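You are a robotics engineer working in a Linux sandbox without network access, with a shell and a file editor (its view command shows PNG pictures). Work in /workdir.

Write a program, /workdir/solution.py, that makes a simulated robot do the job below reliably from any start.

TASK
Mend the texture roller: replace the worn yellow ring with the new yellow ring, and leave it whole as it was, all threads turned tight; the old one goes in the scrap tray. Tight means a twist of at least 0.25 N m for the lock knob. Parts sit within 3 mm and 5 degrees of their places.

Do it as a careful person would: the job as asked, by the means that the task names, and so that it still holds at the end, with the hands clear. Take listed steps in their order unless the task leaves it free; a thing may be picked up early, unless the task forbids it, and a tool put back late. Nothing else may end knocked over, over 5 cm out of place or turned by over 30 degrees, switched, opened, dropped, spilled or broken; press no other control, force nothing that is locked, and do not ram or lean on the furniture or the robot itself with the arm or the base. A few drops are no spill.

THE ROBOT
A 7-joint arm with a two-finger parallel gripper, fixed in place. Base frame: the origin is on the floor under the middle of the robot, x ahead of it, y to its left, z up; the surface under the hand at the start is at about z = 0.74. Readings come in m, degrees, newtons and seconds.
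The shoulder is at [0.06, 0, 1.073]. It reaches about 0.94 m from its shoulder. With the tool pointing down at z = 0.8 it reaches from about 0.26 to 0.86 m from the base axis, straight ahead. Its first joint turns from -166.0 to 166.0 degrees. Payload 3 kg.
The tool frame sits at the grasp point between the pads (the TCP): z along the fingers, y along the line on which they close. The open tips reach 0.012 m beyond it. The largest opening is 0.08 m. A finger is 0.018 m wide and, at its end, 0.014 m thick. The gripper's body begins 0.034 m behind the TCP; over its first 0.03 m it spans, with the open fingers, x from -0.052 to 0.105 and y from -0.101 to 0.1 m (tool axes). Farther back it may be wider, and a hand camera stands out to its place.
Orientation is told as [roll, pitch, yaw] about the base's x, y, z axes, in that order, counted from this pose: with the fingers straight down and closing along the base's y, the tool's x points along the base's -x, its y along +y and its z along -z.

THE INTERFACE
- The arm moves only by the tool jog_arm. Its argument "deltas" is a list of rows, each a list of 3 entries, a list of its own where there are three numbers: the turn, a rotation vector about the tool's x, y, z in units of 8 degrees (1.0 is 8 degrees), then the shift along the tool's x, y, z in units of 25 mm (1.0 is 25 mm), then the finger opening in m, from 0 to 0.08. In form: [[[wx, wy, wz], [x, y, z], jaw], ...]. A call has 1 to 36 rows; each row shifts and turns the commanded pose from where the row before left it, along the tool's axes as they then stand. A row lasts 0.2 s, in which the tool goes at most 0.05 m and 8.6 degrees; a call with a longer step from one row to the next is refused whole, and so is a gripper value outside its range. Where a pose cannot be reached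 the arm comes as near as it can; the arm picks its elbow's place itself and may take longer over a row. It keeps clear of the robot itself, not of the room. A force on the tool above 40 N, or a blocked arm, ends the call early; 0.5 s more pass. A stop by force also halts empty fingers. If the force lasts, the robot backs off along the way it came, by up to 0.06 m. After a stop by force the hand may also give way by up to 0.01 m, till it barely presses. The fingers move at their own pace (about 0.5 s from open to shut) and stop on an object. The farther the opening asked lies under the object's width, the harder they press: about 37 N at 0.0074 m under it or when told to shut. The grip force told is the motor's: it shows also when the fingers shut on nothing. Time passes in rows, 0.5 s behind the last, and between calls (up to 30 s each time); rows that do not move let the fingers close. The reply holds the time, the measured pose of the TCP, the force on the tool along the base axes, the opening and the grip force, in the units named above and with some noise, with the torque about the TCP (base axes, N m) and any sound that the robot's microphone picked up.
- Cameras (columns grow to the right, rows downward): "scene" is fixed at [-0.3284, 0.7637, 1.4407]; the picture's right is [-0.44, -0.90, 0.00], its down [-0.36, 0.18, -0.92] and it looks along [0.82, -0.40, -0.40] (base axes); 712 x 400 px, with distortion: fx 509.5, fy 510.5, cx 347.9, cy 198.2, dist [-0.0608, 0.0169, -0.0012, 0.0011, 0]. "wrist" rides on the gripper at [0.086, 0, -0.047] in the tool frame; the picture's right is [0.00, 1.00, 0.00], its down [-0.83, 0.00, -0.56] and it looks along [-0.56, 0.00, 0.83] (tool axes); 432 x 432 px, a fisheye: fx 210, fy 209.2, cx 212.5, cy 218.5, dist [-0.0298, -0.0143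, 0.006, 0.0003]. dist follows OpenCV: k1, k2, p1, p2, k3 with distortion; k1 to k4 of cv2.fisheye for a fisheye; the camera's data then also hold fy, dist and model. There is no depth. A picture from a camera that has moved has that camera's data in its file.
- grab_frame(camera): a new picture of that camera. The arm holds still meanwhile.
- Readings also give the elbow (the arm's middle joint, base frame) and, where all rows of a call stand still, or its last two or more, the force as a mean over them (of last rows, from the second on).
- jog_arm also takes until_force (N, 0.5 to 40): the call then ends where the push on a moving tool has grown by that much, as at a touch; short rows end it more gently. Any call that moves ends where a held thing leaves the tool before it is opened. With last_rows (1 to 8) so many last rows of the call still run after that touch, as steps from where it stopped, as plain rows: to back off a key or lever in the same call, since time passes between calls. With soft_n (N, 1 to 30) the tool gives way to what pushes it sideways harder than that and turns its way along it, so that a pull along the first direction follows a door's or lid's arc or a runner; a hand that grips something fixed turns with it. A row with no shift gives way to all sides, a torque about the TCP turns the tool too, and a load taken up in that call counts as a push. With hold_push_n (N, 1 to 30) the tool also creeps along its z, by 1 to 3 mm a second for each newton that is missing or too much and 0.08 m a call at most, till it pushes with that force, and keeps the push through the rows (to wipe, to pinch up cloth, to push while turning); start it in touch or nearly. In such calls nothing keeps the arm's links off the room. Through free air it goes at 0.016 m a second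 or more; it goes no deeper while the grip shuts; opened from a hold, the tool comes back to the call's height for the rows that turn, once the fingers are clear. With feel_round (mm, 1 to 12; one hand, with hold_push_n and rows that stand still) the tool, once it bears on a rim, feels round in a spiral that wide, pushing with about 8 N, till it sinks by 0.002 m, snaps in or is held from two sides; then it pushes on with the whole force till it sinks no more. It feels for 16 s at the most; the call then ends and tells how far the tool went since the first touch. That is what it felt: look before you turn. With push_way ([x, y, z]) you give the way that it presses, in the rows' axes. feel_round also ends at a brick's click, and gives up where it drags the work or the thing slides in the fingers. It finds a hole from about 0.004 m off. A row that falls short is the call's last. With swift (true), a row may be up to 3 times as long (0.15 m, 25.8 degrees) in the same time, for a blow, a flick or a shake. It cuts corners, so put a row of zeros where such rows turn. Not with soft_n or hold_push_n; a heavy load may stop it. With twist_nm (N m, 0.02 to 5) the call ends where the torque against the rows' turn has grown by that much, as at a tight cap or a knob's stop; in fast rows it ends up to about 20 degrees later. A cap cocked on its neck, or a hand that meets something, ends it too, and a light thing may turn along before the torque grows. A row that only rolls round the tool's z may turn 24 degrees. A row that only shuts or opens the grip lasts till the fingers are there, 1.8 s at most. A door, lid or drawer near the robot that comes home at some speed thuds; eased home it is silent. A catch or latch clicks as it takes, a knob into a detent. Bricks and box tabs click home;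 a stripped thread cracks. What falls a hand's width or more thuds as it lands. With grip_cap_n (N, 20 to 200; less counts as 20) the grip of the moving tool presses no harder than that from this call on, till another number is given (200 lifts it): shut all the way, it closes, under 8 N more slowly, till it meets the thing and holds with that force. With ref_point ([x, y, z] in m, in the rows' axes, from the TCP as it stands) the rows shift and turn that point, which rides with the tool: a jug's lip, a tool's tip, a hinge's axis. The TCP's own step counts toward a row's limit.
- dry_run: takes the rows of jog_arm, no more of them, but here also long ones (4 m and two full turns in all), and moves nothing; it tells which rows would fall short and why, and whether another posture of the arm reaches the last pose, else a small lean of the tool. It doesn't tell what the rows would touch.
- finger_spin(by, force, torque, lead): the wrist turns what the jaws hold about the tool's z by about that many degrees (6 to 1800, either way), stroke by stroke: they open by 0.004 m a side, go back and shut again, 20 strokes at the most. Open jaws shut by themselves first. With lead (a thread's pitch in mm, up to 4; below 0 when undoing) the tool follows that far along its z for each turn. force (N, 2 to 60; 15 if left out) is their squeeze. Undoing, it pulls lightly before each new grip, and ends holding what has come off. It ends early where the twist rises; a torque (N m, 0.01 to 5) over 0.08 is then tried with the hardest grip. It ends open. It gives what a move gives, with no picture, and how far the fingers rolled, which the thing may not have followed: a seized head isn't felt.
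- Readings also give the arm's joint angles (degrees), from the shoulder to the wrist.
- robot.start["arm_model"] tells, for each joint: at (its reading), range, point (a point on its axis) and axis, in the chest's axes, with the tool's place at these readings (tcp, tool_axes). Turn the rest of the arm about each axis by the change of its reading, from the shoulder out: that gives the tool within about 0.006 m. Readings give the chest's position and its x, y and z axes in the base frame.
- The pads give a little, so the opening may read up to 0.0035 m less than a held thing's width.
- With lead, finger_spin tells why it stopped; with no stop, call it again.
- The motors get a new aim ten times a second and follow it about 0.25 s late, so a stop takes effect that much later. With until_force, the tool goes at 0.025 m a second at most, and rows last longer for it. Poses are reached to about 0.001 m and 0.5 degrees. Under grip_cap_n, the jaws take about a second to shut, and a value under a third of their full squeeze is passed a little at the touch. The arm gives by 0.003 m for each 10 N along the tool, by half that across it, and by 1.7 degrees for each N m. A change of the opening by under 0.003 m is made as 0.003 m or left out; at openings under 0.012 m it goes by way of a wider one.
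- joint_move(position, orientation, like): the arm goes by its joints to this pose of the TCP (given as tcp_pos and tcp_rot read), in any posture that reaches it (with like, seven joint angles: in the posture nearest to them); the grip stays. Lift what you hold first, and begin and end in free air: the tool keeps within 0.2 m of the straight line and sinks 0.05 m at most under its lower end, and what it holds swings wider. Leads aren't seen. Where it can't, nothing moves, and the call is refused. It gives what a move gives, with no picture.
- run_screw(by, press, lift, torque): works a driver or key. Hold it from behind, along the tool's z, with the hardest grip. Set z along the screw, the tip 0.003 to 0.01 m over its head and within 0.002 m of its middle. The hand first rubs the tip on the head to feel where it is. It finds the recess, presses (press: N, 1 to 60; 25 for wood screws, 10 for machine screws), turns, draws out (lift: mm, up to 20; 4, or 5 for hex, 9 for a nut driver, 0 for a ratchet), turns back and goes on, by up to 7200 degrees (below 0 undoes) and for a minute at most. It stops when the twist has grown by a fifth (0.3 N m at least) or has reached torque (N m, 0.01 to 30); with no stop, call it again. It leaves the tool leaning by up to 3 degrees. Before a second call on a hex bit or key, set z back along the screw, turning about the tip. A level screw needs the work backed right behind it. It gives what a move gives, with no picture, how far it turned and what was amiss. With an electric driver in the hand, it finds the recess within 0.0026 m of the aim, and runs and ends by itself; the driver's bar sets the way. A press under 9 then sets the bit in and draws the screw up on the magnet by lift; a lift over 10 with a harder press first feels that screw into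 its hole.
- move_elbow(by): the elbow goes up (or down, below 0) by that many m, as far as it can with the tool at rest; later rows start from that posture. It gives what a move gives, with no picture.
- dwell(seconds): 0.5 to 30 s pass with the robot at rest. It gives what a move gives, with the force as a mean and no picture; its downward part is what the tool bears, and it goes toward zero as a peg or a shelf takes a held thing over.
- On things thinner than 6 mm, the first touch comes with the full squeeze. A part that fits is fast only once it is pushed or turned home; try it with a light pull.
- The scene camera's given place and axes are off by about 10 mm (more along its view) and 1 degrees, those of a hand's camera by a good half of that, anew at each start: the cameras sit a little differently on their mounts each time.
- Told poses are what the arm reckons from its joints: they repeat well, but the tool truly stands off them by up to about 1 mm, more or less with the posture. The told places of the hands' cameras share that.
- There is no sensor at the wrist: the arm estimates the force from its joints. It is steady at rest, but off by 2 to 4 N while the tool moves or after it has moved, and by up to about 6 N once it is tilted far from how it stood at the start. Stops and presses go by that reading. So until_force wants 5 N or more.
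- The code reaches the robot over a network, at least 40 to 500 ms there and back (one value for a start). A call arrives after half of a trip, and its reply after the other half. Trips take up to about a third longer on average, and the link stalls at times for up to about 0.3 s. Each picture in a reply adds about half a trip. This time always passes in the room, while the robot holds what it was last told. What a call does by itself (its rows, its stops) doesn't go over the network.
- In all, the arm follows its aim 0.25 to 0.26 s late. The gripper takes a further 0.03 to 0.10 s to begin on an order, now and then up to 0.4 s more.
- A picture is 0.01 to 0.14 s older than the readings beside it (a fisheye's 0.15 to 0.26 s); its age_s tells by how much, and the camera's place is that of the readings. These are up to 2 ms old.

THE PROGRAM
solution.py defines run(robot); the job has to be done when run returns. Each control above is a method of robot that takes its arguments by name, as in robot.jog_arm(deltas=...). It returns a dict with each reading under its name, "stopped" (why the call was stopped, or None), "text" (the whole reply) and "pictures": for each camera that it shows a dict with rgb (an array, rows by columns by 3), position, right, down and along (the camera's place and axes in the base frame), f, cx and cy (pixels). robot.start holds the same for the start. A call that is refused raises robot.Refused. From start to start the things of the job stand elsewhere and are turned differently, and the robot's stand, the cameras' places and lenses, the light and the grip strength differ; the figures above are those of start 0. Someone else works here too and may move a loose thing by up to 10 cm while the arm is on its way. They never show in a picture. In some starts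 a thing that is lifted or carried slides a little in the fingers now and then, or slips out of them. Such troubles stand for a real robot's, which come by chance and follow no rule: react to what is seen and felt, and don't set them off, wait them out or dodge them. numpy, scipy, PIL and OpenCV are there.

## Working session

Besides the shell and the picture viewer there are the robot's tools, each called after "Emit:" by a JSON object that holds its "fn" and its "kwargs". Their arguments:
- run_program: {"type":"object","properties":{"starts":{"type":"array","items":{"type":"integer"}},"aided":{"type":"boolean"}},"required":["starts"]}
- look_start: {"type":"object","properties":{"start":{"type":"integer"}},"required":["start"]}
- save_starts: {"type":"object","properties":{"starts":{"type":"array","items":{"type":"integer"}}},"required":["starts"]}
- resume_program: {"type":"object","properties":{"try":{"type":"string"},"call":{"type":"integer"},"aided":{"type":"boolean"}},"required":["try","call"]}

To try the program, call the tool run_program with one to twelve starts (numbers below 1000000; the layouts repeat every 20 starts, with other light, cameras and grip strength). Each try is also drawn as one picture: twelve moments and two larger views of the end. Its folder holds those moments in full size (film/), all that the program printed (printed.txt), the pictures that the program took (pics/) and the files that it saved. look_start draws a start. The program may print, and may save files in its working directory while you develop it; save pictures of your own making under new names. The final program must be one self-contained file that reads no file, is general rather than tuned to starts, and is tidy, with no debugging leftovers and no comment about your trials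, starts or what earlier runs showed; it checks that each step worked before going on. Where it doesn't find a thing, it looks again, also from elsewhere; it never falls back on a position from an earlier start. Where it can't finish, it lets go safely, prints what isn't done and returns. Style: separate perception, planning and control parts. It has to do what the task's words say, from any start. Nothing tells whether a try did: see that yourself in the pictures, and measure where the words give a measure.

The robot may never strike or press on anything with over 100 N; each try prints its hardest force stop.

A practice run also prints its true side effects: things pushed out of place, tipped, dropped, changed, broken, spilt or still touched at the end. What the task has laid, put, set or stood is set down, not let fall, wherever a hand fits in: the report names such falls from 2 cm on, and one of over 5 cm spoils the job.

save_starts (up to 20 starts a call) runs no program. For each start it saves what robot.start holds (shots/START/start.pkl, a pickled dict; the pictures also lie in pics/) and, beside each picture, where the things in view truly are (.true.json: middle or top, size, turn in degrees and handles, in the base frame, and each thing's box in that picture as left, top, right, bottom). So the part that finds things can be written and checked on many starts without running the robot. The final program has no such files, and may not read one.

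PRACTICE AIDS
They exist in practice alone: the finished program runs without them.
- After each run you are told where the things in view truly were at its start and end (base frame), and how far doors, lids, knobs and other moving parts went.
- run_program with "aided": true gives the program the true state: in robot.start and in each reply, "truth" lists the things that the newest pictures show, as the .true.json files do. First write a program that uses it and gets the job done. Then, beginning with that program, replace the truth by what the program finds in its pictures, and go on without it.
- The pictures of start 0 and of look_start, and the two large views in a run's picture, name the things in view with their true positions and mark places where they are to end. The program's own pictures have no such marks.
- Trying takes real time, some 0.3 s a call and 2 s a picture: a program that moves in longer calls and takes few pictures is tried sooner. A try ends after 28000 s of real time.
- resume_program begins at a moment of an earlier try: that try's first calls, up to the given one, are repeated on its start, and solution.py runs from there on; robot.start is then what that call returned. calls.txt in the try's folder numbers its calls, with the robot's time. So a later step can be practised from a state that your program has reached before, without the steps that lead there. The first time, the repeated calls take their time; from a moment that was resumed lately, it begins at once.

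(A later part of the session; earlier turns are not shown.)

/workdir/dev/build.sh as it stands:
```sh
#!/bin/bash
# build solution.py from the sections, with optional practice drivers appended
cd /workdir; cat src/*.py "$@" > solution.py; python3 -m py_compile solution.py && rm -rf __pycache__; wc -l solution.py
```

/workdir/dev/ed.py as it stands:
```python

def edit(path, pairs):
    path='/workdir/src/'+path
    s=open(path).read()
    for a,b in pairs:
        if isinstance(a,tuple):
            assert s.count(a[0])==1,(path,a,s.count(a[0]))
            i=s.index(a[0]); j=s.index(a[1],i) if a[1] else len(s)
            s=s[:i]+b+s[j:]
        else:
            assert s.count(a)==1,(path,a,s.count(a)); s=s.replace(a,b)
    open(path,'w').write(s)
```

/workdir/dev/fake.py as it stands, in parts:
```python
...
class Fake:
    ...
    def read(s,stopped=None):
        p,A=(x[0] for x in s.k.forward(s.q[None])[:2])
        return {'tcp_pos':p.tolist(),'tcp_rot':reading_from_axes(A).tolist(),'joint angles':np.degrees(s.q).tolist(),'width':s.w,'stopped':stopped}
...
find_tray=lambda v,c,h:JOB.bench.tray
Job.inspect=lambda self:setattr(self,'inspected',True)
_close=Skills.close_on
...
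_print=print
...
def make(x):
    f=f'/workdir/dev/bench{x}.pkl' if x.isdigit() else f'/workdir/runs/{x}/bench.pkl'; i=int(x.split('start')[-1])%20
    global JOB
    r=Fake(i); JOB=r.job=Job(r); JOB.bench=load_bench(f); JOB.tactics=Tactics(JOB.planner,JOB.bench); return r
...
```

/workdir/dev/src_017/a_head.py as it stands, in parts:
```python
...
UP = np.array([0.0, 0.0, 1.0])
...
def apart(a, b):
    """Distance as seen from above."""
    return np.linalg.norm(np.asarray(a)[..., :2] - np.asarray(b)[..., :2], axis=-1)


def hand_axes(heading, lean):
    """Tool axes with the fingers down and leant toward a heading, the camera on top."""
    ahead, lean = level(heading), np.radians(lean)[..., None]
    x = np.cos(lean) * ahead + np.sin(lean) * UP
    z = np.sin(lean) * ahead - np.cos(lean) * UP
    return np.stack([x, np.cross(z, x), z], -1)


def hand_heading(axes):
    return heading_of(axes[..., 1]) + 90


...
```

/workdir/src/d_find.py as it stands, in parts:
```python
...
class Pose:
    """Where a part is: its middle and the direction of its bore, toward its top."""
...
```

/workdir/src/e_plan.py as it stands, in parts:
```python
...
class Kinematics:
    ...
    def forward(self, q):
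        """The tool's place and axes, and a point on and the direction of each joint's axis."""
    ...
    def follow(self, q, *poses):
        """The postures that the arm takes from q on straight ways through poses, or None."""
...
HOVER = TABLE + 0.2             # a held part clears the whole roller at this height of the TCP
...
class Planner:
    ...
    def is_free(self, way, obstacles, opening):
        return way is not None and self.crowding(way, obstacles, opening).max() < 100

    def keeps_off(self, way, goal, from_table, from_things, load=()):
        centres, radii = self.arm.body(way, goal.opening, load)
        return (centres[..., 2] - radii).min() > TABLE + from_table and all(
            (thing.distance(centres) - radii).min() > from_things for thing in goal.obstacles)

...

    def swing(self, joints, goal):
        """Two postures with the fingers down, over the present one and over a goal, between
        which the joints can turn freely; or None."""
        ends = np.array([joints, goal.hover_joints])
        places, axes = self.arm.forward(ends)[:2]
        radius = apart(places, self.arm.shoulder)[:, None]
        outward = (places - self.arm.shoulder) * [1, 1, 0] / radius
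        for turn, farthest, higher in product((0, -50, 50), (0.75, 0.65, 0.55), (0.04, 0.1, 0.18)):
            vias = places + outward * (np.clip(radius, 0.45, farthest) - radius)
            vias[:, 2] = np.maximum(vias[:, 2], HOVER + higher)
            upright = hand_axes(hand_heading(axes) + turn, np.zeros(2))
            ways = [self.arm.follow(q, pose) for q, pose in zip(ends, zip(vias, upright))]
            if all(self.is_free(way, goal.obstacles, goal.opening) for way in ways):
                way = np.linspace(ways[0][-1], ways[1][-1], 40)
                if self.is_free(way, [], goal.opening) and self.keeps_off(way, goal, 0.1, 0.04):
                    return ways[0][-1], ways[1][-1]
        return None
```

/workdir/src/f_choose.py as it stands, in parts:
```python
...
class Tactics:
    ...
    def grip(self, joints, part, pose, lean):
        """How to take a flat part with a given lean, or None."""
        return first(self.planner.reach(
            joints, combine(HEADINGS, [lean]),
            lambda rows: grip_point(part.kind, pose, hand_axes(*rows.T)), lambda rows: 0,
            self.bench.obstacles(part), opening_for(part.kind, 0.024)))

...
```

```bash
cd /workdir && cat > /tmp/e3.py <<'EOF'
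exec(open('dev/ed.py').read())
edit('e_plan.py',[(("    def swing(self",None),'''    def swing(self, joints, goal):
        """Two postures, over the present one and over a goal, between which the joints can turn
        freely; or None. The fingers point down in both, unless the hand can't be righted here."""
        ends = np.array([joints, goal.hover_joints])
        places, axes = self.arm.forward(ends)[:2]
        upright = hand_axes(hand_heading(axes), np.zeros(2))
        radius = apart(places, self.arm.shoulder)[:, None]
        outward = (places - self.arm.shoulder) * [1, 1, 0] / radius
        for frames, farthest, higher in product((upright, (axes[0], upright[1])),
                                                (0.75, 0.65, 0.55), (0.04, 0.1, 0.18)):
            vias = places + outward * (np.clip(radius, 0.45, farthest) - radius)
            vias[:, 2] = np.maximum(vias[:, 2], HOVER + higher)
            ways = [self.arm.follow(q, pose) for q, pose in zip(ends, zip(vias, frames))]
            if all(self.is_free(way, goal.obstacles, goal.opening) for way in ways):
                way = np.linspace(ways[0][-1], ways[1][-1], 40)
                if self.is_free(way, [], goal.opening) and self.keeps_off(way, goal, 0.1, 0.04):
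                    return ways[0][-1], ways[1][-1]
        return None
''')])
EOF
python3 /tmp/e3.py; cat > /tmp/t1.py <<'EOF'
__name__='y'
exec(open('/workdir/dev/fake.py').read())
r=make('028_start305'); J=JOB; k=J.planner.arm
q=np.radians([56.5, 22.7, -5.2, 110.8, -131.3, -2.5, -47.8])
part=J.bench.worn; g=J.tactics.grip(q,part,Pose(np.array([.405,.543,.75]),UP),0.0)
t=time.time(); s=J.planner.swing(q,g); _print(s and np.degrees(s).round(),time.time()-t)
EOF
python3 /tmp/t1.py; ls runs/*/bench.pkl | awk -F/ '{split($2,a,"start"); print a[2]%20, $2}' | sort -n | awk '{l[$1]=$2} END{for(k in l) print k,l[k]}' | sort -n | tr '\n' ' '
```

```text
[[  73.   20.  -25.  112. -117.   -9.  -58.]
 [  32.   24.   28.  103.  -13.   56.  -54.]] 0.35758161544799805
1 028_start221 2 016_start202 3 016_start203 5 028_start305 6 016_start206 7 016_start207 8 016_start208 10 028_start330 11 019_start211 12 016_start212 13 028_start233 14 028_start374 15 028_start315 16 016_start216 17 016_start217 19 028_start319 
```

```bash
cd /workdir && sed -i 's/^Job.inspect=/Arm.is_held_down=lambda s:True\nJob.inspect=/' dev/fake.py && export OMP_NUM_THREADS=1 && (python3 dev/fake.py 028_start221 016_start202 016_start203 028_start305 016_start206 016_start207 016_start208 028_start330 > /tmp/f1.txt 2>&1 & python3 dev/fake.py 019_start211 016_start212 028_start233 028_start374 028_start315 016_start216 016_start217 028_start319 > /tmp/f2.txt 2>&1; wait); cat /tmp/f1.txt /tmp/f2.txt
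```

```text
028_start221 None swings 0 high 28.8 s calls 138 41s
016_start202 None swings 0 high 30.8 s calls 138 82s
016_start203 None swings 1 high 33.0 s calls 139 74s
028_start305 None swings 2 high 30.6 s calls 148 81s
016_start206 None swings 0 high 31.2 s calls 138 76s
016_start207 None swings 1 high 30.0 s calls 139 51s
016_start208 None swings 0 high 34.4 s calls 138 74s
028_start330 None swings 1 high 35.0 s calls 149 79s
019_start211 None swings 0 high 31.2 s calls 138 52s
016_start212 None swings 2 high 30.6 s calls 140 74s
028_start233 None swings 1 high 30.2 s calls 139 65s
028_start374 None swings 1 high 31.8 s calls 139 72s
028_start315 None swings 2 high 37.8 s calls 150 72s
016_start216 None swings 0 high 29.6 s calls 138 62s
016_start217 None swings 1 high 34.4 s calls 141 48s
028_start319 None swings 0 high 36.2 s calls 140 54s
```

```bash
cd /workdir && rm -rf dev/src_035 && cp -r src dev/src_035 && dev/build.sh dev/drv_log.py
```

```text
2083 solution.py
```

Emit:
{"fn": "run_program", "kwargs": {"starts": [400,404,409,418,415,405,419,401,413,410], "aided": true}}

```text
start 400: the program ran to its end; ended at 563 s after 167 calls; force stops 0; side effects: none; picture: runs/035_start400/film.png
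truly, at the start (base frame, m): red ring middle [0.781, 0.216, 0.776], turned -45.0 degrees; white spacer middle [0.781, 0.216, 0.79], turned -45.0 degrees; new yellow ring middle [0.865, 0.35, 0.75], turned 142.0 degrees; white spacer middle [0.781, 0.216, 0.819], turned -45.0 degrees; green ring middle [0.781, 0.216, 0.834], turned -45.0 degrees; white spacer middle [0.781, 0.216, 0.848], turned -45.0 degrees; red ring middle [0.781, 0.216, 0.863], turned -45.0 degrees; end flange middle [0.781, 0.216, 0.878], turned -45.0 degrees; lock knob middle [0.781, 0.216, 0.893], turned -45.0 degrees; worn yellow ring middle [0.781, 0.216, 0.805], turned -45.0 degrees; scrap tray top [0.612, 0.428, 0.744], turned -45.0 degrees
truly, at the end (base frame, m): red ring middle [0.781, 0.216, 0.776], turned -45.0 degrees; white spacer middle [0.781, 0.216, 0.79], turned -45.0 degrees; new yellow ring middle [0.921, 0.348, 0.75], turned 136.0 degrees; white spacer middle [0.6, 0.007, 0.744], turned -90.0 degrees; green ring middle [0.501, 0.271, 0.75], turned -45.0 degrees; white spacer middle [0.719, 0.007, 0.744], turned -60.0 degrees; red ring middle [0.574, 0.199, 0.75], turned -90.0 degrees; end flange middle [0.645, 0.128, 0.745], turned -45.0 degrees; lock knob middle [0.814, 0.031, 0.75], turned -20.0 degrees; worn yellow ring middle [0.612, 0.43, 0.754], turned 165.0 degrees; scrap tray top [0.612, 0.428, 0.744], turned -45.0 degrees; scrap tray middle [0.612, 0.428, 0.757], turned -45.0 degrees; leaflet middle [1.066, 0.521, 0.873], turned -46.0 degrees
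  trouble: the fingers did not close on the new yellow ring
  trouble: the new yellow ring is out of reach
  trouble: the new yellow ring is out of reach
  trouble: the new yellow ring is out of reach
  trouble: the new yellow ring is out of reach
not done: put on the new yellow ring

start 404: the program ran to its end; ended at 962 s after 270 calls; force stops 0; side effects: none; picture: runs/035_start404/film.png
truly, at the start (base frame, m): red ring middle [0.322, -0.534, 0.776], turned -135.0 degrees; white spacer middle [0.322, -0.534, 0.79], turned -135.0 degrees; new yellow ring middle [0.369, -0.654, 0.75], turned 145.0 degrees; white spacer middle [0.322, -0.534, 0.819], turned -135.0 degrees; green ring middle [0.322, -0.534, 0.834], turned -135.0 degrees; white spacer middle [0.322, -0.534, 0.848], turned -135.0 degrees; red ring middle [0.322, -0.534, 0.863], turned -135.0 degrees; end flange middle [0.322, -0.534, 0.878], turned -135.0 degrees; lock knob middle [0.322, -0.534, 0.893], turned -135.0 degrees; worn yellow ring middle [0.322, -0.534, 0.805], turned -135.0 degrees; scrap tray top [0.534, -0.364, 0.744], turned -135.0 degrees
truly, at the end (base frame, m): red ring middle [0.322, -0.533, 0.776], turned -135.0 degrees; white spacer middle [0.322, -0.533, 0.79], turned -135.0 degrees; new yellow ring middle [0.323, -0.534, 0.805], turned 175.0 degrees; white spacer middle [0.322, -0.533, 0.819], turned -150.0 degrees; green ring middle [0.321, -0.534, 0.834], turned -135.0 degrees; white spacer middle [0.322, -0.534, 0.848], turned -150.0 degrees; red ring middle [0.322, -0.534, 0.863], turned -150.0 degrees; end flange middle [0.323, -0.533, 0.878], turned -150.0 degrees; lock knob middle [0.322, -0.534, 0.893], turned -133.0 degrees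; worn yellow ring middle [0.536, -0.362, 0.754], turned 134.0 degrees; scrap tray top [0.534, -0.364, 0.744], turned -135.0 degrees; scrap tray middle [0.534, -0.364, 0.757], turned -135.0 degrees
done

start 409: the program ran to its end; ended at 1026 s after 303 calls; force stops 0; side effects: none; picture: runs/035_start409/film.png
truly, at the start (base frame, m): red ring middle [0.569, 0.428, 0.776], turned -45.0 degrees; white spacer middle [0.569, 0.428, 0.79], turned -45.0 degrees; new yellow ring middle [0.683, 0.363, 0.75], turned 107.0 degrees; white spacer middle [0.569, 0.428, 0.819], turned -45.0 degrees; green ring middle [0.569, 0.428, 0.834], turned -45.0 degrees; white spacer middle [0.569, 0.428, 0.848], turned -45.0 degrees; red ring middle [0.569, 0.428, 0.863], turned -45.0 degrees; end flange middle [0.569, 0.428, 0.878], turned -45.0 degrees; lock knob middle [0.569, 0.428, 0.893], turned -45.0 degrees; worn yellow ring middle [0.569, 0.428, 0.805], turned -45.0 degrees; scrap tray top [0.4, 0.64, 0.744], turned -45.0 degrees; scrap tray middle [0.4, 0.64, 0.757], turned -45.0 degrees
truly, at the end (base frame, m): red ring middle [0.569, 0.427, 0.776], turned -45.0 degrees; white spacer middle [0.569, 0.427, 0.79], turned -45.0 degrees; new yellow ring middle [0.569, 0.428, 0.805], turned 136.0 degrees; white spacer middle [0.569, 0.428, 0.819], turned 0.0 degrees; green ring middle [0.569, 0.428, 0.834], turned -45.0 degrees; white spacer middle [0.569, 0.427, 0.848], turned -60.0 degrees; red ring middle [0.569, 0.427, 0.863], turned -45.0 degrees; end flange middle [0.569, 0.429, 0.878], turned 99.0 degrees; lock knob middle [0.569, 0.428, 0.893], turned -46.0 degrees; worn yellow ring middle [0.403, 0.641, 0.754], turned -30.0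 degrees; scrap tray top [0.4, 0.64, 0.744], turned -45.0 degrees; scrap tray middle [0.4, 0.64, 0.757], turned -45.0 degrees; leaflet middle [0.757, 0.664, 0.873], turned -55.0 degrees
  the end flange has slipped out of the fingers
  the green ring has slipped out of the fingers
done

start 418: the program ran to its end; ended at 1072 s after 275 calls; force stops 0; side effects: none; picture: runs/035_start418/film.png
truly, at the start (base frame, m): red ring middle [0.655, 0.05, 0.776], turned -90.0 degrees; white spacer middle [0.655, 0.05, 0.79], turned -90.0 degrees; new yellow ring middle [0.819, -0.015, 0.75], turned 102.0 degrees; white spacer middle [0.655, 0.05, 0.819], turned -90.0 degrees; green ring middle [0.655, 0.05, 0.834], turned -90.0 degrees; white spacer middle [0.655, 0.05, 0.848], turned -90.0 degrees; red ring middle [0.655, 0.05, 0.863], turned -90.0 degrees; end flange middle [0.655, 0.05, 0.878], turned -90.0 degrees; lock knob middle [0.655, 0.05, 0.893], turned -90.0 degrees; worn yellow ring middle [0.655, 0.05, 0.805], turned -90.0 degrees; scrap tray top [0.685, 0.32, 0.744], turned -90.0 degrees
truly, at the end (base frame, m): red ring middle [0.655, 0.05, 0.776], turned -90.0 degrees; white spacer middle [0.655, 0.05, 0.79], turned -90.0 degrees; new yellow ring middle [0.655, 0.05, 0.805], turned 146.0 degrees; white spacer middle [0.655, 0.05, 0.819], turned -106.0 degrees; green ring middle [0.655, 0.049, 0.834], turned -106.0 degrees; white spacer middle [0.655, 0.05, 0.848], turned -75.0 degrees; red ring middle [0.654, 0.05, 0.863], turned -90.0 degrees; end flange middle [0.656, 0.05, 0.878], turned -66.0 degrees; lock knob middle [0.655, 0.05, 0.893], turned -134.0 degrees; worn yellow ring middle [0.685, 0.32, 0.754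], turned -45.0 degrees; scrap tray top [0.685, 0.32, 0.744], turned -90.0 degrees; scrap tray middle [0.685, 0.32, 0.757], turned -90.0 degrees
  the end flange has slipped out of the fingers
done

start 415: the program ran to its end; ended at 1291 s after 401 calls; force stops 0; side effects: none; picture: runs/035_start415/film.png
truly, at the start (base frame, m): red ring middle [0.322, -0.746, 0.776], turned -135.0 degrees; new yellow ring middle [0.448, -0.79, 0.75], turned -4.0 degrees; white spacer middle [0.322, -0.746, 0.819], turned -135.0 degrees; green ring middle [0.322, -0.746, 0.834], turned -135.0 degrees; red ring middle [0.322, -0.746, 0.863], turned -135.0 degrees; end flange middle [0.322, -0.746, 0.878], turned -135.0 degrees; lock knob middle [0.322, -0.746, 0.893], turned -135.0 degrees; worn yellow ring middle [0.322, -0.746, 0.805], turned -135.0 degrees; scrap tray top [0.534, -0.576, 0.744], turned -135.0 degrees
truly, at the end (base frame, m): red ring middle [0.322, -0.746, 0.776], turned -135.0 degrees; new yellow ring middle [0.322, -0.745, 0.805], turned 94.0 degrees; white spacer middle [0.322, -0.746, 0.819], turned -151.0 degrees; green ring middle [0.322, -0.746, 0.834], turned -120.0 degrees; red ring middle [0.323, -0.746, 0.863], turned -106.0 degrees; end flange middle [0.322, -0.746, 0.878], turned -129.0 degrees; lock knob middle [0.322, -0.746, 0.893], turned 141.0 degrees; worn yellow ring middle [0.536, -0.575, 0.754], turned -120.0 degrees; scrap tray top [0.534, -0.576, 0.744], turned -135.0 degrees; scrap tray middle [0.534, -0.576, 0.757], turned -135.0 degrees; leaflet middle [0.64, -0.942, 0.873], turned -124.0 degrees
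  the new yellow ring has slipped out of the fingers
  the green ring has slipped out of the fingers
done

start 405: the program ran to its end; ended at 1038 s after 279 calls; force stops 0; side effects: none; picture: runs/035_start405/film.png
truly, at the start (base frame, m): red ring middle [0.35, 0.655, 0.776], turned 0.0 degrees; white spacer middle [0.35, 0.655, 0.79], turned 0.0 degrees; new yellow ring middle [0.322, 0.772, 0.75], turned 64.0 degrees; white spacer middle [0.35, 0.655, 0.819], turned 0.0 degrees; green ring middle [0.35, 0.655, 0.834], turned 0.0 degrees; white spacer middle [0.35, 0.655, 0.848], turned 0.0 degrees; red ring middle [0.35, 0.655, 0.863], turned 0.0 degrees; end flange middle [0.35, 0.655, 0.878], turned 0.0 degrees; lock knob middle [0.35, 0.655, 0.893], turned 0.0 degrees; worn yellow ring middle [0.35, 0.655, 0.805], turned 0.0 degrees; scrap tray top [0.08, 0.685, 0.744], turned 0.0 degrees
truly, at the end (base frame, m): red ring middle [0.35, 0.655, 0.776], turned 0.0 degrees; white spacer middle [0.35, 0.655, 0.79], turned 0.0 degrees; new yellow ring middle [0.349, 0.655, 0.805], turned 19.0 degrees; white spacer middle [0.349, 0.656, 0.819], turned 45.0 degrees; green ring middle [0.349, 0.655, 0.834], turned 0.0 degrees; white spacer middle [0.35, 0.655, 0.848], turned 15.0 degrees; red ring middle [0.35, 0.655, 0.863], turned 0.0 degrees; end flange middle [0.349, 0.654, 0.878], turned 0.0 degrees; lock knob middle [0.35, 0.655, 0.893], turned 6.0 degrees; worn yellow ring middle [0.08, 0.683, 0.754], turned -44.0 degrees; scrap tray top [0.08, 0.685, 0.744], turned 0.0 degrees; scrap tray middle [0.08, 0.685, 0.757], turned 0.0 degrees
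done

start 419: the program ran to its end; ended at 1023 s after 301 calls; force stops 0; side effects: none; picture: runs/035_start419/film.png
truly, at the start (base frame, m): red ring middle [0.711, 0.286, 0.776], turned -45.0 degrees; white spacer middle [0.711, 0.286, 0.79], turned -45.0 degrees; new yellow ring middle [0.722, 0.063, 0.75], turned 8.0 degrees; white spacer middle [0.711, 0.286, 0.819], turned -45.0 degrees; green ring middle [0.711, 0.286, 0.834], turned -45.0 degrees; white spacer middle [0.711, 0.286, 0.848], turned -45.0 degrees; red ring middle [0.711, 0.286, 0.863], turned -45.0 degrees; end flange middle [0.711, 0.286, 0.878], turned -45.0 degrees; lock knob middle [0.711, 0.286, 0.893], turned -45.0 degrees; worn yellow ring middle [0.711, 0.286, 0.805], turned -45.0 degrees; scrap tray top [0.541, 0.498, 0.744], turned -45.0 degrees
truly, at the end (base frame, m): red ring middle [0.711, 0.286, 0.776], turned -45.0 degrees; white spacer middle [0.711, 0.286, 0.79], turned -45.0 degrees; new yellow ring middle [0.71, 0.286, 0.805], turned 24.0 degrees; white spacer middle [0.711, 0.286, 0.819], turned -105.0 degrees; green ring middle [0.711, 0.287, 0.834], turned 30.0 degrees; white spacer middle [0.711, 0.286, 0.848], turned -14.0 degrees; red ring middle [0.711, 0.287, 0.863], turned -45.0 degrees; end flange middle [0.711, 0.286, 0.878], turned -45.0 degrees; lock knob middle [0.711, 0.286, 0.893], turned -96.0 degrees; worn yellow ring middle [0.538, 0.498, 0.754], turned -105.0 degrees; scrap tray top [0.541, 0.498, 0.744], turned -45.0 degrees; scrap tray middle [0.541, 0.498, 0.757], turned -45.0 degrees
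  trouble: the fingers did not close on the worn yellow ring
done

start 401: the program ran to its end; ended at 977 s after 279 calls; force stops 0; side effects: none; picture: runs/035_start401/film.png
truly, at the start (base frame, m): red ring middle [0.3, 0.755, 0.776], turned 0.0 degrees; white spacer middle [0.3, 0.755, 0.79], turned 0.0 degrees; new yellow ring middle [0.417, 0.71, 0.75], turned 29.0 degrees; white spacer middle [0.3, 0.755, 0.819], turned 0.0 degrees; green ring middle [0.3, 0.755, 0.834], turned 0.0 degrees; white spacer middle [0.3, 0.755, 0.848], turned 0.0 degrees; red ring middle [0.3, 0.755, 0.863], turned 0.0 degrees; end flange middle [0.3, 0.755, 0.878], turned 0.0 degrees; lock knob middle [0.3, 0.755, 0.893], turned 0.0 degrees; worn yellow ring middle [0.3, 0.755, 0.805], turned 0.0 degrees; scrap tray top [0.03, 0.785, 0.744], turned 0.0 degrees
truly, at the end (base frame, m): red ring middle [0.3, 0.755, 0.776], turned 0.0 degrees; white spacer middle [0.3, 0.755, 0.79], turned 0.0 degrees; new yellow ring middle [0.299, 0.755, 0.805], turned 44.0 degrees; white spacer middle [0.299, 0.755, 0.819], turned -15.0 degrees; green ring middle [0.299, 0.756, 0.834], turned 60.0 degrees; white spacer middle [0.3, 0.756, 0.848], turned -60.0 degrees; red ring middle [0.3, 0.755, 0.863], turned -30.0 degrees; end flange middle [0.299, 0.756, 0.878], turned -17.0 degrees; lock knob middle [0.3, 0.755, 0.893], turned -9.0 degrees; worn yellow ring middle [0.03, 0.787, 0.754], turned 76.0 degrees; scrap tray top [0.03, 0.785, 0.744], turned 0.0 degrees; scrap tray middle [0.03, 0.785, 0.757], turned 0.0 degrees
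done

start 413: the program ran to its end; ended at 998 s after 273 calls; force stops 0; side effects: none; picture: runs/035_start413/film.png
truly, at the start (base frame, m): red ring middle [0.3, 0.655, 0.776], turned 0.0 degrees; white spacer middle [0.3, 0.655, 0.79], turned 0.0 degrees; new yellow ring middle [0.407, 0.733, 0.75], turned -126.0 degrees; white spacer middle [0.3, 0.655, 0.819], turned 0.0 degrees; green ring middle [0.3, 0.655, 0.834], turned 0.0 degrees; white spacer middle [0.3, 0.655, 0.848], turned 0.0 degrees; red ring middle [0.3, 0.655, 0.863], turned 0.0 degrees; end flange middle [0.3, 0.655, 0.878], turned 0.0 degrees; lock knob middle [0.3, 0.655, 0.893], turned 0.0 degrees; worn yellow ring middle [0.3, 0.655, 0.805], turned 0.0 degrees
truly, at the end (base frame, m): red ring middle [0.3, 0.655, 0.776], turned 0.0 degrees; white spacer middle [0.3, 0.655, 0.79], turned 0.0 degrees; new yellow ring middle [0.3, 0.655, 0.805], turned -95.0 degrees; white spacer middle [0.3, 0.655, 0.819], turned 1.0 degrees; green ring middle [0.3, 0.655, 0.834], turned -44.0 degrees; white spacer middle [0.3, 0.655, 0.848], turned 1.0 degrees; red ring middle [0.3, 0.655, 0.863], turned 15.0 degrees; end flange middle [0.3, 0.655, 0.878], turned 15.0 degrees; lock knob middle [0.3, 0.655, 0.893], turned -10.0 degrees; worn yellow ring middle [0.03, 0.683, 0.754], turned 0.0 degrees; scrap tray top [0.03, 0.685, 0.744], turned 0.0 degrees; scrap tray middle [0.03, 0.685, 0.757], turned 0.0 degrees
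done

start 410: the program ran to its end; ended at 1309 s after 374 calls; force stops 0; side effects: none; picture: runs/035_start410/film.png
truly, at the start (base frame, m): red ring middle [0.3, 0.705, 0.776], turned 0.0 degrees; white spacer middle [0.3, 0.705, 0.79], turned 0.0 degrees; new yellow ring middle [0.365, 0.823, 0.75], turned 114.0 degrees; white spacer middle [0.3, 0.705, 0.819], turned 0.0 degrees; green ring middle [0.3, 0.705, 0.834], turned 0.0 degrees; white spacer middle [0.3, 0.705, 0.848], turned 0.0 degrees; red ring middle [0.3, 0.705, 0.863], turned 0.0 degrees; end flange middle [0.3, 0.705, 0.878], turned 0.0 degrees; lock knob middle [0.3, 0.705, 0.893], turned 0.0 degrees; worn yellow ring middle [0.3, 0.705, 0.805], turned 0.0 degrees; scrap tray top [0.03, 0.735, 0.744], turned 0.0 degrees
truly, at the end (base frame, m): red ring middle [0.3, 0.705, 0.776], turned 3.0 degrees; white spacer middle [0.3, 0.705, 0.79], turned 5.0 degrees; new yellow ring middle [0.3, 0.705, 0.805], turned 56.0 degrees; white spacer middle [0.3, 0.705, 0.819], turned 11.0 degrees; green ring middle [0.3, 0.705, 0.834], turned 0.0 degrees; white spacer middle [0.3, 0.705, 0.848], turned -15.0 degrees; red ring middle [0.299, 0.705, 0.863], turned -29.0 degrees; end flange middle [0.299, 0.705, 0.878], turned -30.0 degrees; lock knob middle [0.3, 0.705, 0.893], turned -104.0 degrees; worn yellow ring middle [0.03, 0.733, 0.754], turned -14.0 degrees; scrap tray top [0.03, 0.735, 0.744], turned 0.0 degrees; scrap tray middle [0.03, 0.735, 0.757], turned 0.0 degrees; leaflet middle [0.183, 1.035, 0.873], turned 6.0 degrees
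  trouble: the hand met something over the new yellow ring
  the middle spacer has slipped out of the fingers
  trouble: the lock knob is not where it was
done
```

```bash
cd /workdir; cat > dev/lt.sh <<'EOF'
#!/bin/bash
# lt.sh run pattern before after [width]: log round the first line with a pattern
L=$(grep -n "$2" /workdir/runs/$1/log.txt | head -1 | cut -d: -f1)
sed -n "$((L-$3)),$((L+$4))p" /workdir/runs/$1/log.txt | sed "s/mean force: \[[^]]*\]//; s/the force on the tool changed by as much as was asked[^|]*/FORCE/; s/jog_ar //; s/{'until_force': \([0-9]*\)}/uf\1/; s/, /,/g" | grep -v "^-- call" | cut -c1-${5:-190}
EOF
chmod +x dev/lt.sh; dev/lt.sh 035_start400 "did not close" 22 50
```

```text
     find_tray [0.6113 0.4296 0.74  ] 45.7 
135 3  t490 [0.6113,0.4307,0.8451] [-0.2,-0.2,-75.5] F [0.8,-0.9,-1.9] w 0.0545   
136 17 uf6 t494 [0.6105,0.4305,0.7632] [-0.2,-0.2,-75.5] F [0.0,0.8,-0.2] w 0.0545   
137 14 uf6 t496 [0.6109,0.4312,0.7599] [-0.2,-0.2,-75.5] F [-0.3,1.0,0.7] w 0.0545 stopped in row 9: FORCE
138 1  t497 [0.6106,0.4306,0.7595] [-0.2,-0.2,-75.5] F [-0.1,1.1,-0.2] w 0.0695   
## put on the new yellow ring
     plan grip [ 0. 46.] cost 6.40 [0.863 0.35  0.759] [  30.   83.  -15.   44.  -33.   16. -118.]
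     plan first [21.38  36.678  0.   ] cost 1.36 [0.864 0.349 0.759] [  26.   82.   -5.   44.    5.   17. -179.]
     plan first [21.909 36.064  0.   ] cost 1.36 [0.864 0.349 0.759] [  26.   83.   -5.   43.    6.   18. -180.]
139 7  t505 [0.61,0.4296,0.9392] [-0.2,-0.2,-75.4] F [0.2,-0.8,-1.7] w 0.0695   
140 2  t507 [0.6097,0.4294,0.979] [-0.2,-0.2,-75.5] F [-0.5,-0.2,-2.1] w 0.0795   
141 joint_ 0  t514 [0.7479,0.2991,0.9804] [0.0,0.1,-158.0] F [-0.3,2.1,-1.2] w 0.0795   [  26.   42.   -4.   69.    3.   68. -180.]
142 11  t517 [0.8639,0.3486,0.8189] [0.0,35.9,-158.0] F [2.0,2.1,-0.9] w 0.0795   
144 PICTURE [  25.   71.   -3.   55.    2.   18. -179.]
145 15 uf6 t522 [0.8631,0.3482,0.7586] [0.0,35.9,-158.0] F [1.9,2.2,0.7] w 0.0795   
146 1  t523 [0.8634,0.3495,0.7587] [0.0,35.9,-158.0] F [1.9,1.9,0.0] w 0.0795   
147 1 {'grip_cap_n': 40} t524 [0.8634,0.3495,0.759] [0.0,35.9,-158.0] F [1.8,1.8,0.1] w 0.0   
148 1  t526 [0.8634,0.3495,0.759] [0.0,35.9,-158.0] F [1.9,1.8,0.1] w 0.0787   
149 1  t526 [0.8635,0.3494,0.7616] [-0.2,36.3,-158.5] F [1.7,2.2,-0.8] w 0.0787   
150 1 {'grip_cap_n': 40} t527 [0.8635,0.3491,0.7612] [-0.2,36.3,-158.5] F [1.9,2.6,-0.5] w 0.0   
151 1  t529 [0.8635,0.3491,0.7612] [-0.2,36.3,-158.5] F [1.9,2.7,-0.4] w 0.0789   
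##   trouble: the fingers did not close on the new yellow ring
## look for the new yellow ring
     plan looks_down [21.618 35.     0.   ] cost 0.28 [0.8   0.323 1.022] [  25.   35.   -1.   88.   -2.   22. -177.]
152 6  t531 [0.8634,0.3499,0.9394] [-0.2,36.2,-158.5] F [1.9,1.3,-1.2] w 0.0789   
153 4  t532 [0.8002,0.3221,1.0218] [-0.2,35.0,-158.5] F [2.1,3.2,0.3] w 0.0789   
155 PICTURE [  27.   36.   -4.   88.    2.   22. -179.]
     fit_disc confirm metal 0.40 moved [0.1 0.2 0. ] tilt 0.0 end flange err [-0.6 -0.8  0. ] tilt 0 
     spot_part new yellow ring: ['[0.9215 0.3476 0.75  ] tilt 0 new yellow ring err [ 0.5 -0.4  0. ] tilt 0'] (3s)
     plan looks_down [21.615 35.     0.12 ] cost 1.08 [0.827 0.252 0.962] [  18.   40.    0.   89.    6.   16. -188.]
156 4  t539 [0.827,0.2516,0.9624] [-0.1,34.9,-158.6] F [1.1,1.9,0.1] w 0.0789   
158 PICTURE [  18.   40.    0.   89.    6.   16. -189.]
     plan looks_down [-23.443  35.      0.   ] cost 0.48 [0.802 0.352 0.842] [  41.   61.  -19.   69.  -22.   35. -106.]
159 11  t543 [0.8015,0.3506,0.8429] [0.0,35.0,156.4] F [1.0,0.4,-0.3] w 0.0789   
161 PICTURE [  52.   65.  -36.   70.    2.   33. -118.]
     plan looks_down [-8.6 35.   0. ] cost 0.19 [0.787 0.369 0.842] [  42.   57.  -19.   77.  -20.   22. -119.]
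162 4  t546 [0.8011,0.3512,0.9395] [0.1,34.9,156.5] F [0.2,1.6,-1.4] w 0.0789   
163 7  t548 [0.7867,0.3682,0.8429] [-0.2,34.8,171.1] F [0.9,0.8,-0.1] w 0.0789   
165 PICTURE [  51.   60.  -30.   78.    1.   21. -132.]
     fit_disc pin_down yellow 0.69 moved [ 0.3 -0.7  0.3] tilt 1.1 new yellow ring err [ 0.7 -1.1  0.3] tilt 0 
     fit_disc pin_down yellow 0.69 moved [ 0.3 -0.7  0.3] tilt 1.1 new yellow ring err [ 0.7 -1.1  0.3] tilt 0 
     fit_disc pin_down yellow 0.69 moved [ 3.2 -0.7 -9.4] tilt 1.3 new yellow ring err [ 0.7 -1.1  0.4] tilt 0 
     fit_disc pin_down yellow 0.69 moved [ 3.3 -0.7 -9.4] tilt 1.1 new yellow ring err [ 0.7 -1.1  0.3] tilt 0 
     fit_disc pin_down yellow 0.69 moved [ 0.3 -0.7 -9.6] tilt 1.2 new yellow ring err [ 0.8 -1.1  0.2] tilt 0 
     pin_down new yellow ring True [0.9218 0.3469 0.75  ] tilt 0 new yellow ring err [ 0.8 -1.1  0. ] tilt 0 (6s)
## put on the new yellow ring
     plan grip NONE
     plan first NONE
     plan first NONE
##   trouble: the new yellow ring is out of reach
## put on the new yellow ring
     plan grip NONE
     plan first NONE
     plan first NONE
##   trouble: the new yellow ring is out of reach
## put on the new yellow ring
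     plan grip NONE
     plan first NONE
     plan first NONE
##   trouble: the new yellow ring is out of reach
## put on the new yellow ring
     plan grip NONE
     plan first NONE
     plan first NONE
##   trouble: the new yellow ring is out of reach
166 4  t562 [0.7863,0.3674,0.9398] [0.0,34.6,171.3] F [1.3,1.2,-1.6] w 0.0789   
```

```bash
cd /workdir && dev/lt.sh 035_start419 "did not close" 16 6; echo ======; dev/lt.sh 035_start410 "met something" 14 26;  echo ======; dev/lt.sh 035_start410 "not where it was" 10 8
```

```text
127 14 uf6 t475 [0.5005,0.1543,0.7589] [-0.1,45.9,120.0] F [-0.3,-0.2,1.8] w 0.0529 stopped in row 6: FORCE
128 1  t476 [0.5005,0.1543,0.7589] [-0.1,45.9,120.0] F [-0.3,0.0,1.2] w 0.0689   
## put the worn yellow ring in the scrap tray
     plan grip [-120.    0.] cost 0.39 [0.502 0.152 0.756] [ -3.  28.  17. 139. -31.  16. -19.]
129 7  t478 [0.4993,0.1536,0.9398] [-0.1,45.8,120.1] F [1.4,0.1,0.7] w 0.0689   
130 16  t482 [0.5022,0.1508,0.8161] [0.0,0.3,59.7] F [1.8,1.4,0.8] w 0.0787   
132 PICTURE [ 16.  16.   3. 143.  -3.  21. -39.]
     fit_disc confirm metal 0.38 moved [0.8 0.  0. ] tilt 0.0 end flange err [ 0.4  1.6 -0. ] tilt 0 
133 15 uf6 t489 [0.502,0.1511,0.7557] [0.0,0.3,59.7] F [2.8,1.6,0.2] w 0.0787   
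134 1  t490 [0.5028,0.1516,0.7564] [0.1,-0.2,60.3] F [2.5,1.3,0.0] w 0.0787   
135 1 {'grip_cap_n': 40} t491 [0.5028,0.1516,0.7564] [0.1,-0.2,60.2] F [2.4,1.3,0.2] w 0.0   
136 1  t492 [0.5028,0.1516,0.7564] [0.1,-0.2,60.2] F [2.4,1.3,0.2] w 0.079   
137 1  t493 [0.5029,0.1517,0.7579] [0.1,-0.3,60.3] F [2.1,1.1,0.4] w 0.079   
138 1 {'grip_cap_n': 40} t494 [0.5029,0.1516,0.7579] [0.1,-0.2,60.2] F [2.1,1.1,0.3] w 0.0   
139 1  t495 [0.5029,0.1516,0.7579] [0.1,-0.2,60.2] F [2.1,1.1,0.3] w 0.0787   
##   trouble: the fingers did not close on the worn yellow ring
## look for the worn yellow ring
     plan looks_down [285.2  35.    0. ] cost 0.34 [0.492 0.193 1.022] [ 41.  -2.  -5. 130. -35.  70. -52.]
140 7  t497 [0.5016,0.1525,0.9396] [0.1,-0.3,60.2] F [1.0,1.4,-0.4] w 0.0787   
141 9  t500 [0.4898,0.1918,1.0215] [-0.2,35.2,105.2] F [1.5,-0.2,-0.5] w 0.0787   
143 PICTURE [ 21.  -3.  15. 130. -34.  69. -52.]
======
     blend [-0.1 -0.2  0.3] worn yellow ring err [-1.8 -0.1  0.4] tilt 0 
     find_tray [0.029  0.7341 0.74  ] 0.3 
139 2  t529 [0.029,0.733,0.8436] [0.0,0.2,135.2] F [-1.8,0.3,2.7] w 0.0545   
140 17 uf6 t533 [0.0293,0.7329,0.7619] [-0.1,0.2,135.2] F [-0.9,0.6,2.5] w 0.0545   
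141 14 uf6 t536 [0.0293,0.7338,0.7595] [-0.1,0.2,135.2] F [1.8,-1.7,2.4] w 0.0545 stopped in row 8: FORCE
142 1  t537 [0.0291,0.733,0.7594] [-0.1,0.2,135.2] F [-1.0,-0.5,3.1] w 0.0686   
## put on the new yellow ring
     plan grip NONE
     plan first [86.813 37.015  0.   ] cost 4.49 [0.364 0.819 0.759] [  51.   90.   43.   41.  -43.   24. -192.]
143 7  t541 [0.0288,0.7328,0.9393] [-0.1,0.2,135.2] F [0.4,0.4,1.0] w 0.0686   
144 25  t547 [0.3643,0.8169,0.8181] [-0.2,36.9,-93.5] F [-0.5,-0.4,4.0] w 0.0786   
146 PICTURE [  44.   81.   46.   53.  -50.   26. -184.]
147 16 uf6 t552 [0.365,0.8166,0.7763] [-0.4,36.7,-93.8] F [-2.3,-1.2,5.3] w 0.0786 stopped in row 13: FORCE
##   trouble: the hand met something over the new yellow ring
## look for the new yellow ring
     plan looks_down [71.439 35.     0.   ] cost 0.40 [0.344 0.755 1.022] [  51.   38.   22.   87.  -24.   24. -168.]
148 6  t554 [0.3638,0.8154,0.94] [-0.3,37.0,-93.6] F [-1.8,-1.2,3.5] w 0.0786   
149 4  t556 [0.3431,0.7533,1.0213] [0.1,35.4,-108.3] F [-1.6,-1.6,2.9] w 0.0786   
151 PICTURE [  34.   45.   44.   86.  -50.   30. -154.]
     fit_disc confirm black 0.43 moved [0.2 0.1 0. ] tilt 0.0 lock knob err [ 0.6 -0.3  0. ] tilt 0 
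     fit_disc confirm metal 0.32 moved [0.4 0.4 0. ] tilt 0.0 end flange err [ 0.2 -1.3 -0. ] tilt 0 
     spot_part new yellow ring: ['[0.3649 0.8217 0.75  ] tilt 0 new yellow ring err [-0.1 -1.3  0. ] tilt 0'] (4s)
     plan looks_down [56.684 35.     0.12 ] cost 1.17 [0.384 0.739 0.962] [  56.   41.   11.   87.  -33.   20. -146.]
152 3  t564 [0.3837,0.7376,0.9621] [-0.1,35.7,-123.0] F [-2.9,-1.9,3.5] w 0.0786   
154 PICTURE [  40.   46.   32.   85.  -57.   26. -134.]
     plan looks_down [57.1  35.    0.12] cost 1.13 [0.34  0.757 0.962] [  45.   46.   32.   84.  -58.   29. -130.]
155 2  t566 [0.3401,0.7553,0.9613] [0.1,35.6,-123.0] F [-1.7,-3.1,2.9] w 0.0786   
157 PICTURE [  45.   46.   31.   85.  -58.   28. -130.]
     plan looks_down [12.1 35.   0. ] cost 0.86 [0.258 0.805 0.842] [ 80.  68.   4.  50. -45.  57. -88.]
158 11  t571 [0.2579,0.8046,0.8421] [-0.4,35.6,-167.8] F [0.1,-1.9,1.7] w 0.0786   
160 PICTURE [ 74.  68.  17.  50. -58.  60. -85.]
     fit_disc pin_down yellow 0.68 moved [-0.1  0.3 -0.9] tilt 1.3 new yellow ring err [-0.2 -1.  -0.9] tilt 0 
     fit_disc pin_down yellow 0.68 moved [-0.1  0.3 -0.9] tilt 1.3 new yellow ring err [-0.2 -1.  -0.9] tilt 0 
     fit_disc pin_down yellow 0.68 moved [ -0.1   0.3 -10.7] tilt 1.0 new yellow ring err [-0.1 -1.  -0.9] tilt 0 
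     fit_disc pin_down yellow 0.69 moved [  2.9   0.3 -10.6] tilt 0.8 new yellow ring err [-0.2 -1.  -0.8] tilt 0 
     fit_disc pin_down yellow 0.68 moved [ -3.    0.3 -10.8] tilt 1.4 new yellow ring err [-0.1 -1.  -1. ] tilt 0 
     pin_down new yellow ring True [0.3648 0.822  0.75  ] tilt 0 new yellow ring err [-0.2 -1.   0. ] tilt 0 (7s)
## put on the new yellow ring
======
273 14 uf6 t870 [0.4597,0.6124,0.7669] [0.2,50.2,-25.5] F [-0.4,-2.0,7.9] w 0.0383 stopped in row 6: FORCE
274 1  t870 [0.4597,0.6124,0.7668] [0.2,50.2,-25.5] F [-0.3,-1.8,7.2] w 0.0543   
## lay the lock knob straight
     plan first [154.663 -18.77    0.   ] cost 4.27 [0.45  0.617 0.764] [ 66.  57.  -7.  78. -18.  46. 101.]
275 6  t874 [0.4599,0.6126,0.9402] [0.1,50.2,-25.7] F [-2.0,-0.4,7.8] w 0.0543   
276 14  t878 [0.4511,0.6169,0.8245] [-0.4,-18.9,-25.1] F [-0.2,0.8,0.9] w 0.0645   
278 PICTURE [ 68.  50.  -9.  81. -16.  50.  98.]
     fit_disc confirm black 0.23 moved [-1.4  1.5  0. ] tilt 90.0 lock knob err [-3.8  3.1  0. ] tilt 90 
     spot_part lock knob: [] (8s)
##   trouble: the lock knob is not where it was
## look for the lock knob
     plan looks_down [124.87  35.     0.  ] cost 0.32 [0.476 0.581 1.022] [37. 29. 13. 91. 34. 57. 85.]
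279 4  t892 [0.45,0.6172,0.9403] [-0.5,-18.8,-25.0] F [1.8,-1.9,0.1] w 0.0645   
280 9  t894 [0.4766,0.582,1.0219] [0.0,34.9,-55.0] F [0.7,-1.4,6.3] w 0.0799   
282 PICTURE [41. 29.  7. 90. 36. 58. 84.]
     fit_disc confirm metal 0.33 moved [ 0.6 -0.1  0. ] tilt 0.0 end flange err [-0.5 -1.2 -0. ] tilt 0 
     fit_disc confirm yellow 0.44 moved [-0.3  0.5  0. ] tilt 0.0 worn yellow ring err [-0.3 -0.8 -0. ] tilt 0 
```

```bash
cd /workdir && grep -n "^##\|lock knob err" runs/035_start410/log.txt | cut -c1-170 | sed -n '1,200p' | awk 'NR>1' | grep -v "fit_disc confirm black 0.[3-9].*tilt 0.0 lock knob err.*tilt 0 $" | tail -75
```

```text
31:     fit_disc __init__ black 0.45 moved [0.6 0.6 1. ] tilt 0.0 lock knob err [-0.4 -0.4  1. ] tilt 0 (7s)
35:## take off the lock knob
59:     fit_disc look_at_hold black 0.44 moved [ 0.  -0.1 -0. ] tilt 0.5 lock knob err [-0.  -3.9 -0.1] tilt 0 (2s)
60:     blend [ 0.1 -0.7  0.5] lock knob err [ 0.5 -2.   0.9] tilt 0 
65:## take off the end flange
97:## take off the upper red ring
128:## take off the top spacer
161:## take off the green ring
191:## take off the middle spacer
223:## take off the worn yellow ring
277:## put the worn yellow ring in the scrap tray
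326:## put on the new yellow ring
333:##   trouble: the hand met something over the new yellow ring
335:## look for the new yellow ring
359:## put on the new yellow ring
505:## put on the new yellow ring
535:## put on the middle spacer
557:##   the middle spacer has slipped out of the fingers
559:## look for the middle spacer
583:## put on the middle spacer
616:## put on the green ring
647:## put on the top spacer
653:     spot_part lock knob: ['[0.4853 0.6442 0.75  ] tilt 180 lock knob err [9.3 3.2 0. ] tilt 0'] (6s)
678:## lay the lock knob straight
683:     fit_disc confirm black 0.23 moved [-10.2  -2.3   0. ] tilt 180.0 lock knob err [-0.9  0.9  0. ] tilt 0 
702:     fit_disc look_at_hold black 0.02 moved [ 0.9  0.1 -2.4] tilt 99.5 lock knob err [ 2.3 -1.9 -7.5] tilt 78 (2s)
707:## lay the lock knob straight
712:     fit_disc confirm black 0.23 moved [-1.4  1.5  0. ] tilt 90.0 lock knob err [-3.8  3.1  0. ] tilt 90 
714:##   trouble: the lock knob is not where it was
716:## look for the lock knob
724:     spot_part lock knob: ['[0.4545 0.6144 0.7601] tilt 88 lock knob err [ 0.5 -0.6  0.1] tilt 90'] (96s)
736:     fit_disc pin_down black 0.35 moved [ 0.  -0.1  1.1] tilt 88.9 lock knob err [ 0.5 -0.6  1.2] tilt 90 (7s)
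737:     fit_disc pin_down black 0.35 moved [0.1 0.  1.4] tilt 89.0 lock knob err [ 0.5 -0.5  1.4] tilt 90 (7s)
738:     fit_disc pin_down black 0.12 moved [ -1.    1.3 -13. ] tilt 47.0 lock knob err [ -0.5   0.8 -16.1] tilt 90 (8s)
739:     fit_disc pin_down black 0.14 moved [-0.1  0.5  0.4] tilt 59.3 lock knob err [-2.7 -0.  -2.7] tilt 90 (7s)
740:     fit_disc pin_down black 0.15 moved [-0.8 -0.8 -5.1] tilt 47.4 lock knob err [-0.4 -1.4 -8.2] tilt 90 (7s)
741:     fit_disc pin_down black 0.15 moved [ 0.2  0.9 -2. ] tilt 57.0 lock knob err [-2.3  0.3 -2. ] tilt 90 (7s)
742:     fit_disc pin_down black 0.13 moved [-4.3  2.1 -7.1] tilt 53.0 lock knob err [ -3.8  -1.4 -10.1] tilt 90 (7s)
743:     fit_disc pin_down black 0.12 moved [  0.6   0.  -14.8] tilt 38.4 lock knob err [ -1.9  -0.5 -17.8] tilt 90 (7s)
744:     fit_disc pin_down black 0.15 moved [  1.3  -4.3 -13. ] tilt 31.4 lock knob err [ -1.2   1.1 -23. ] tilt 90 (8s)
745:     fit_disc pin_down black 0.15 moved [ 0.  -2.2  0.4] tilt 58.2 lock knob err [-2.5  0.3 -2.7] tilt 90 (7s)
746:     fit_disc pin_down black 0.12 moved [ -5.1   4.9 -11.4] tilt 56.7 lock knob err [ -1.7   1.3 -18.3] tilt 90 (8s)
747:     fit_disc pin_down black 0.13 moved [  1.5  -5.  -16.2] tilt 46.9 lock knob err [ -1.    3.5 -19.3] tilt 90 (9s)
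748:     fit_disc pin_down black 0.19 moved [ 2.1 -2.4 -3.5] tilt 78.0 lock knob err [ 2.5 -3.  -2.3] tilt 90 (8s)
749:     pin_down lock knob True [0.4545 0.6144 0.7601] tilt 89 lock knob err [ 0.5 -0.6  0.1] tilt 90 (102s)
751:## lay the lock knob straight
756:     fit_disc confirm black 0.39 moved [ 0.2  0.4 -0. ] tilt 88.9 lock knob err [ 0.7 -0.2  0.1] tilt 90 
757:     fit_disc confirm black 0.30 moved [ 5.6 -2.7  0. ] tilt 91.1 lock knob err [ 6.3 -2.9  0.1] tilt 90 
777:     fit_disc look_at_hold black 0.26 moved [-2.4 -0.7  0.4] tilt 4.7 lock knob err [1.3 0.4 2.2] tilt 10 (2s)
778:     blend [ 0.8  0.1 -0.1] lock knob err [0.7 0.1 1.8] tilt 10 
783:## put on the upper red ring
812:## put on the end flange
842:## put on the lock knob
847:     fit_disc confirm black 0.17 moved [-0.   0.1  0. ] tilt 180.0 lock knob err [ 0.4 -0.5  0. ] tilt 0 
863:     fit_disc look_at_hold black 0.46 moved [ 0.9 -0.1 -0.5] tilt 1.5 lock knob err [ 3.2  0.2 -1.1] tilt 0 (2s)
864:     blend [ 0.3 -1.   0.2] lock knob err [ 1.2  0.4 -0. ] tilt 0 
874:## turn the lock knob tight
886:## look the work over
894:     fit_disc knob_is_home black 0.46 moved [-1.2  0.  -0.3] tilt 0.0 lock knob err [-1.6 -0.4 -0.3] tilt 0 (4s)
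903:## done
```

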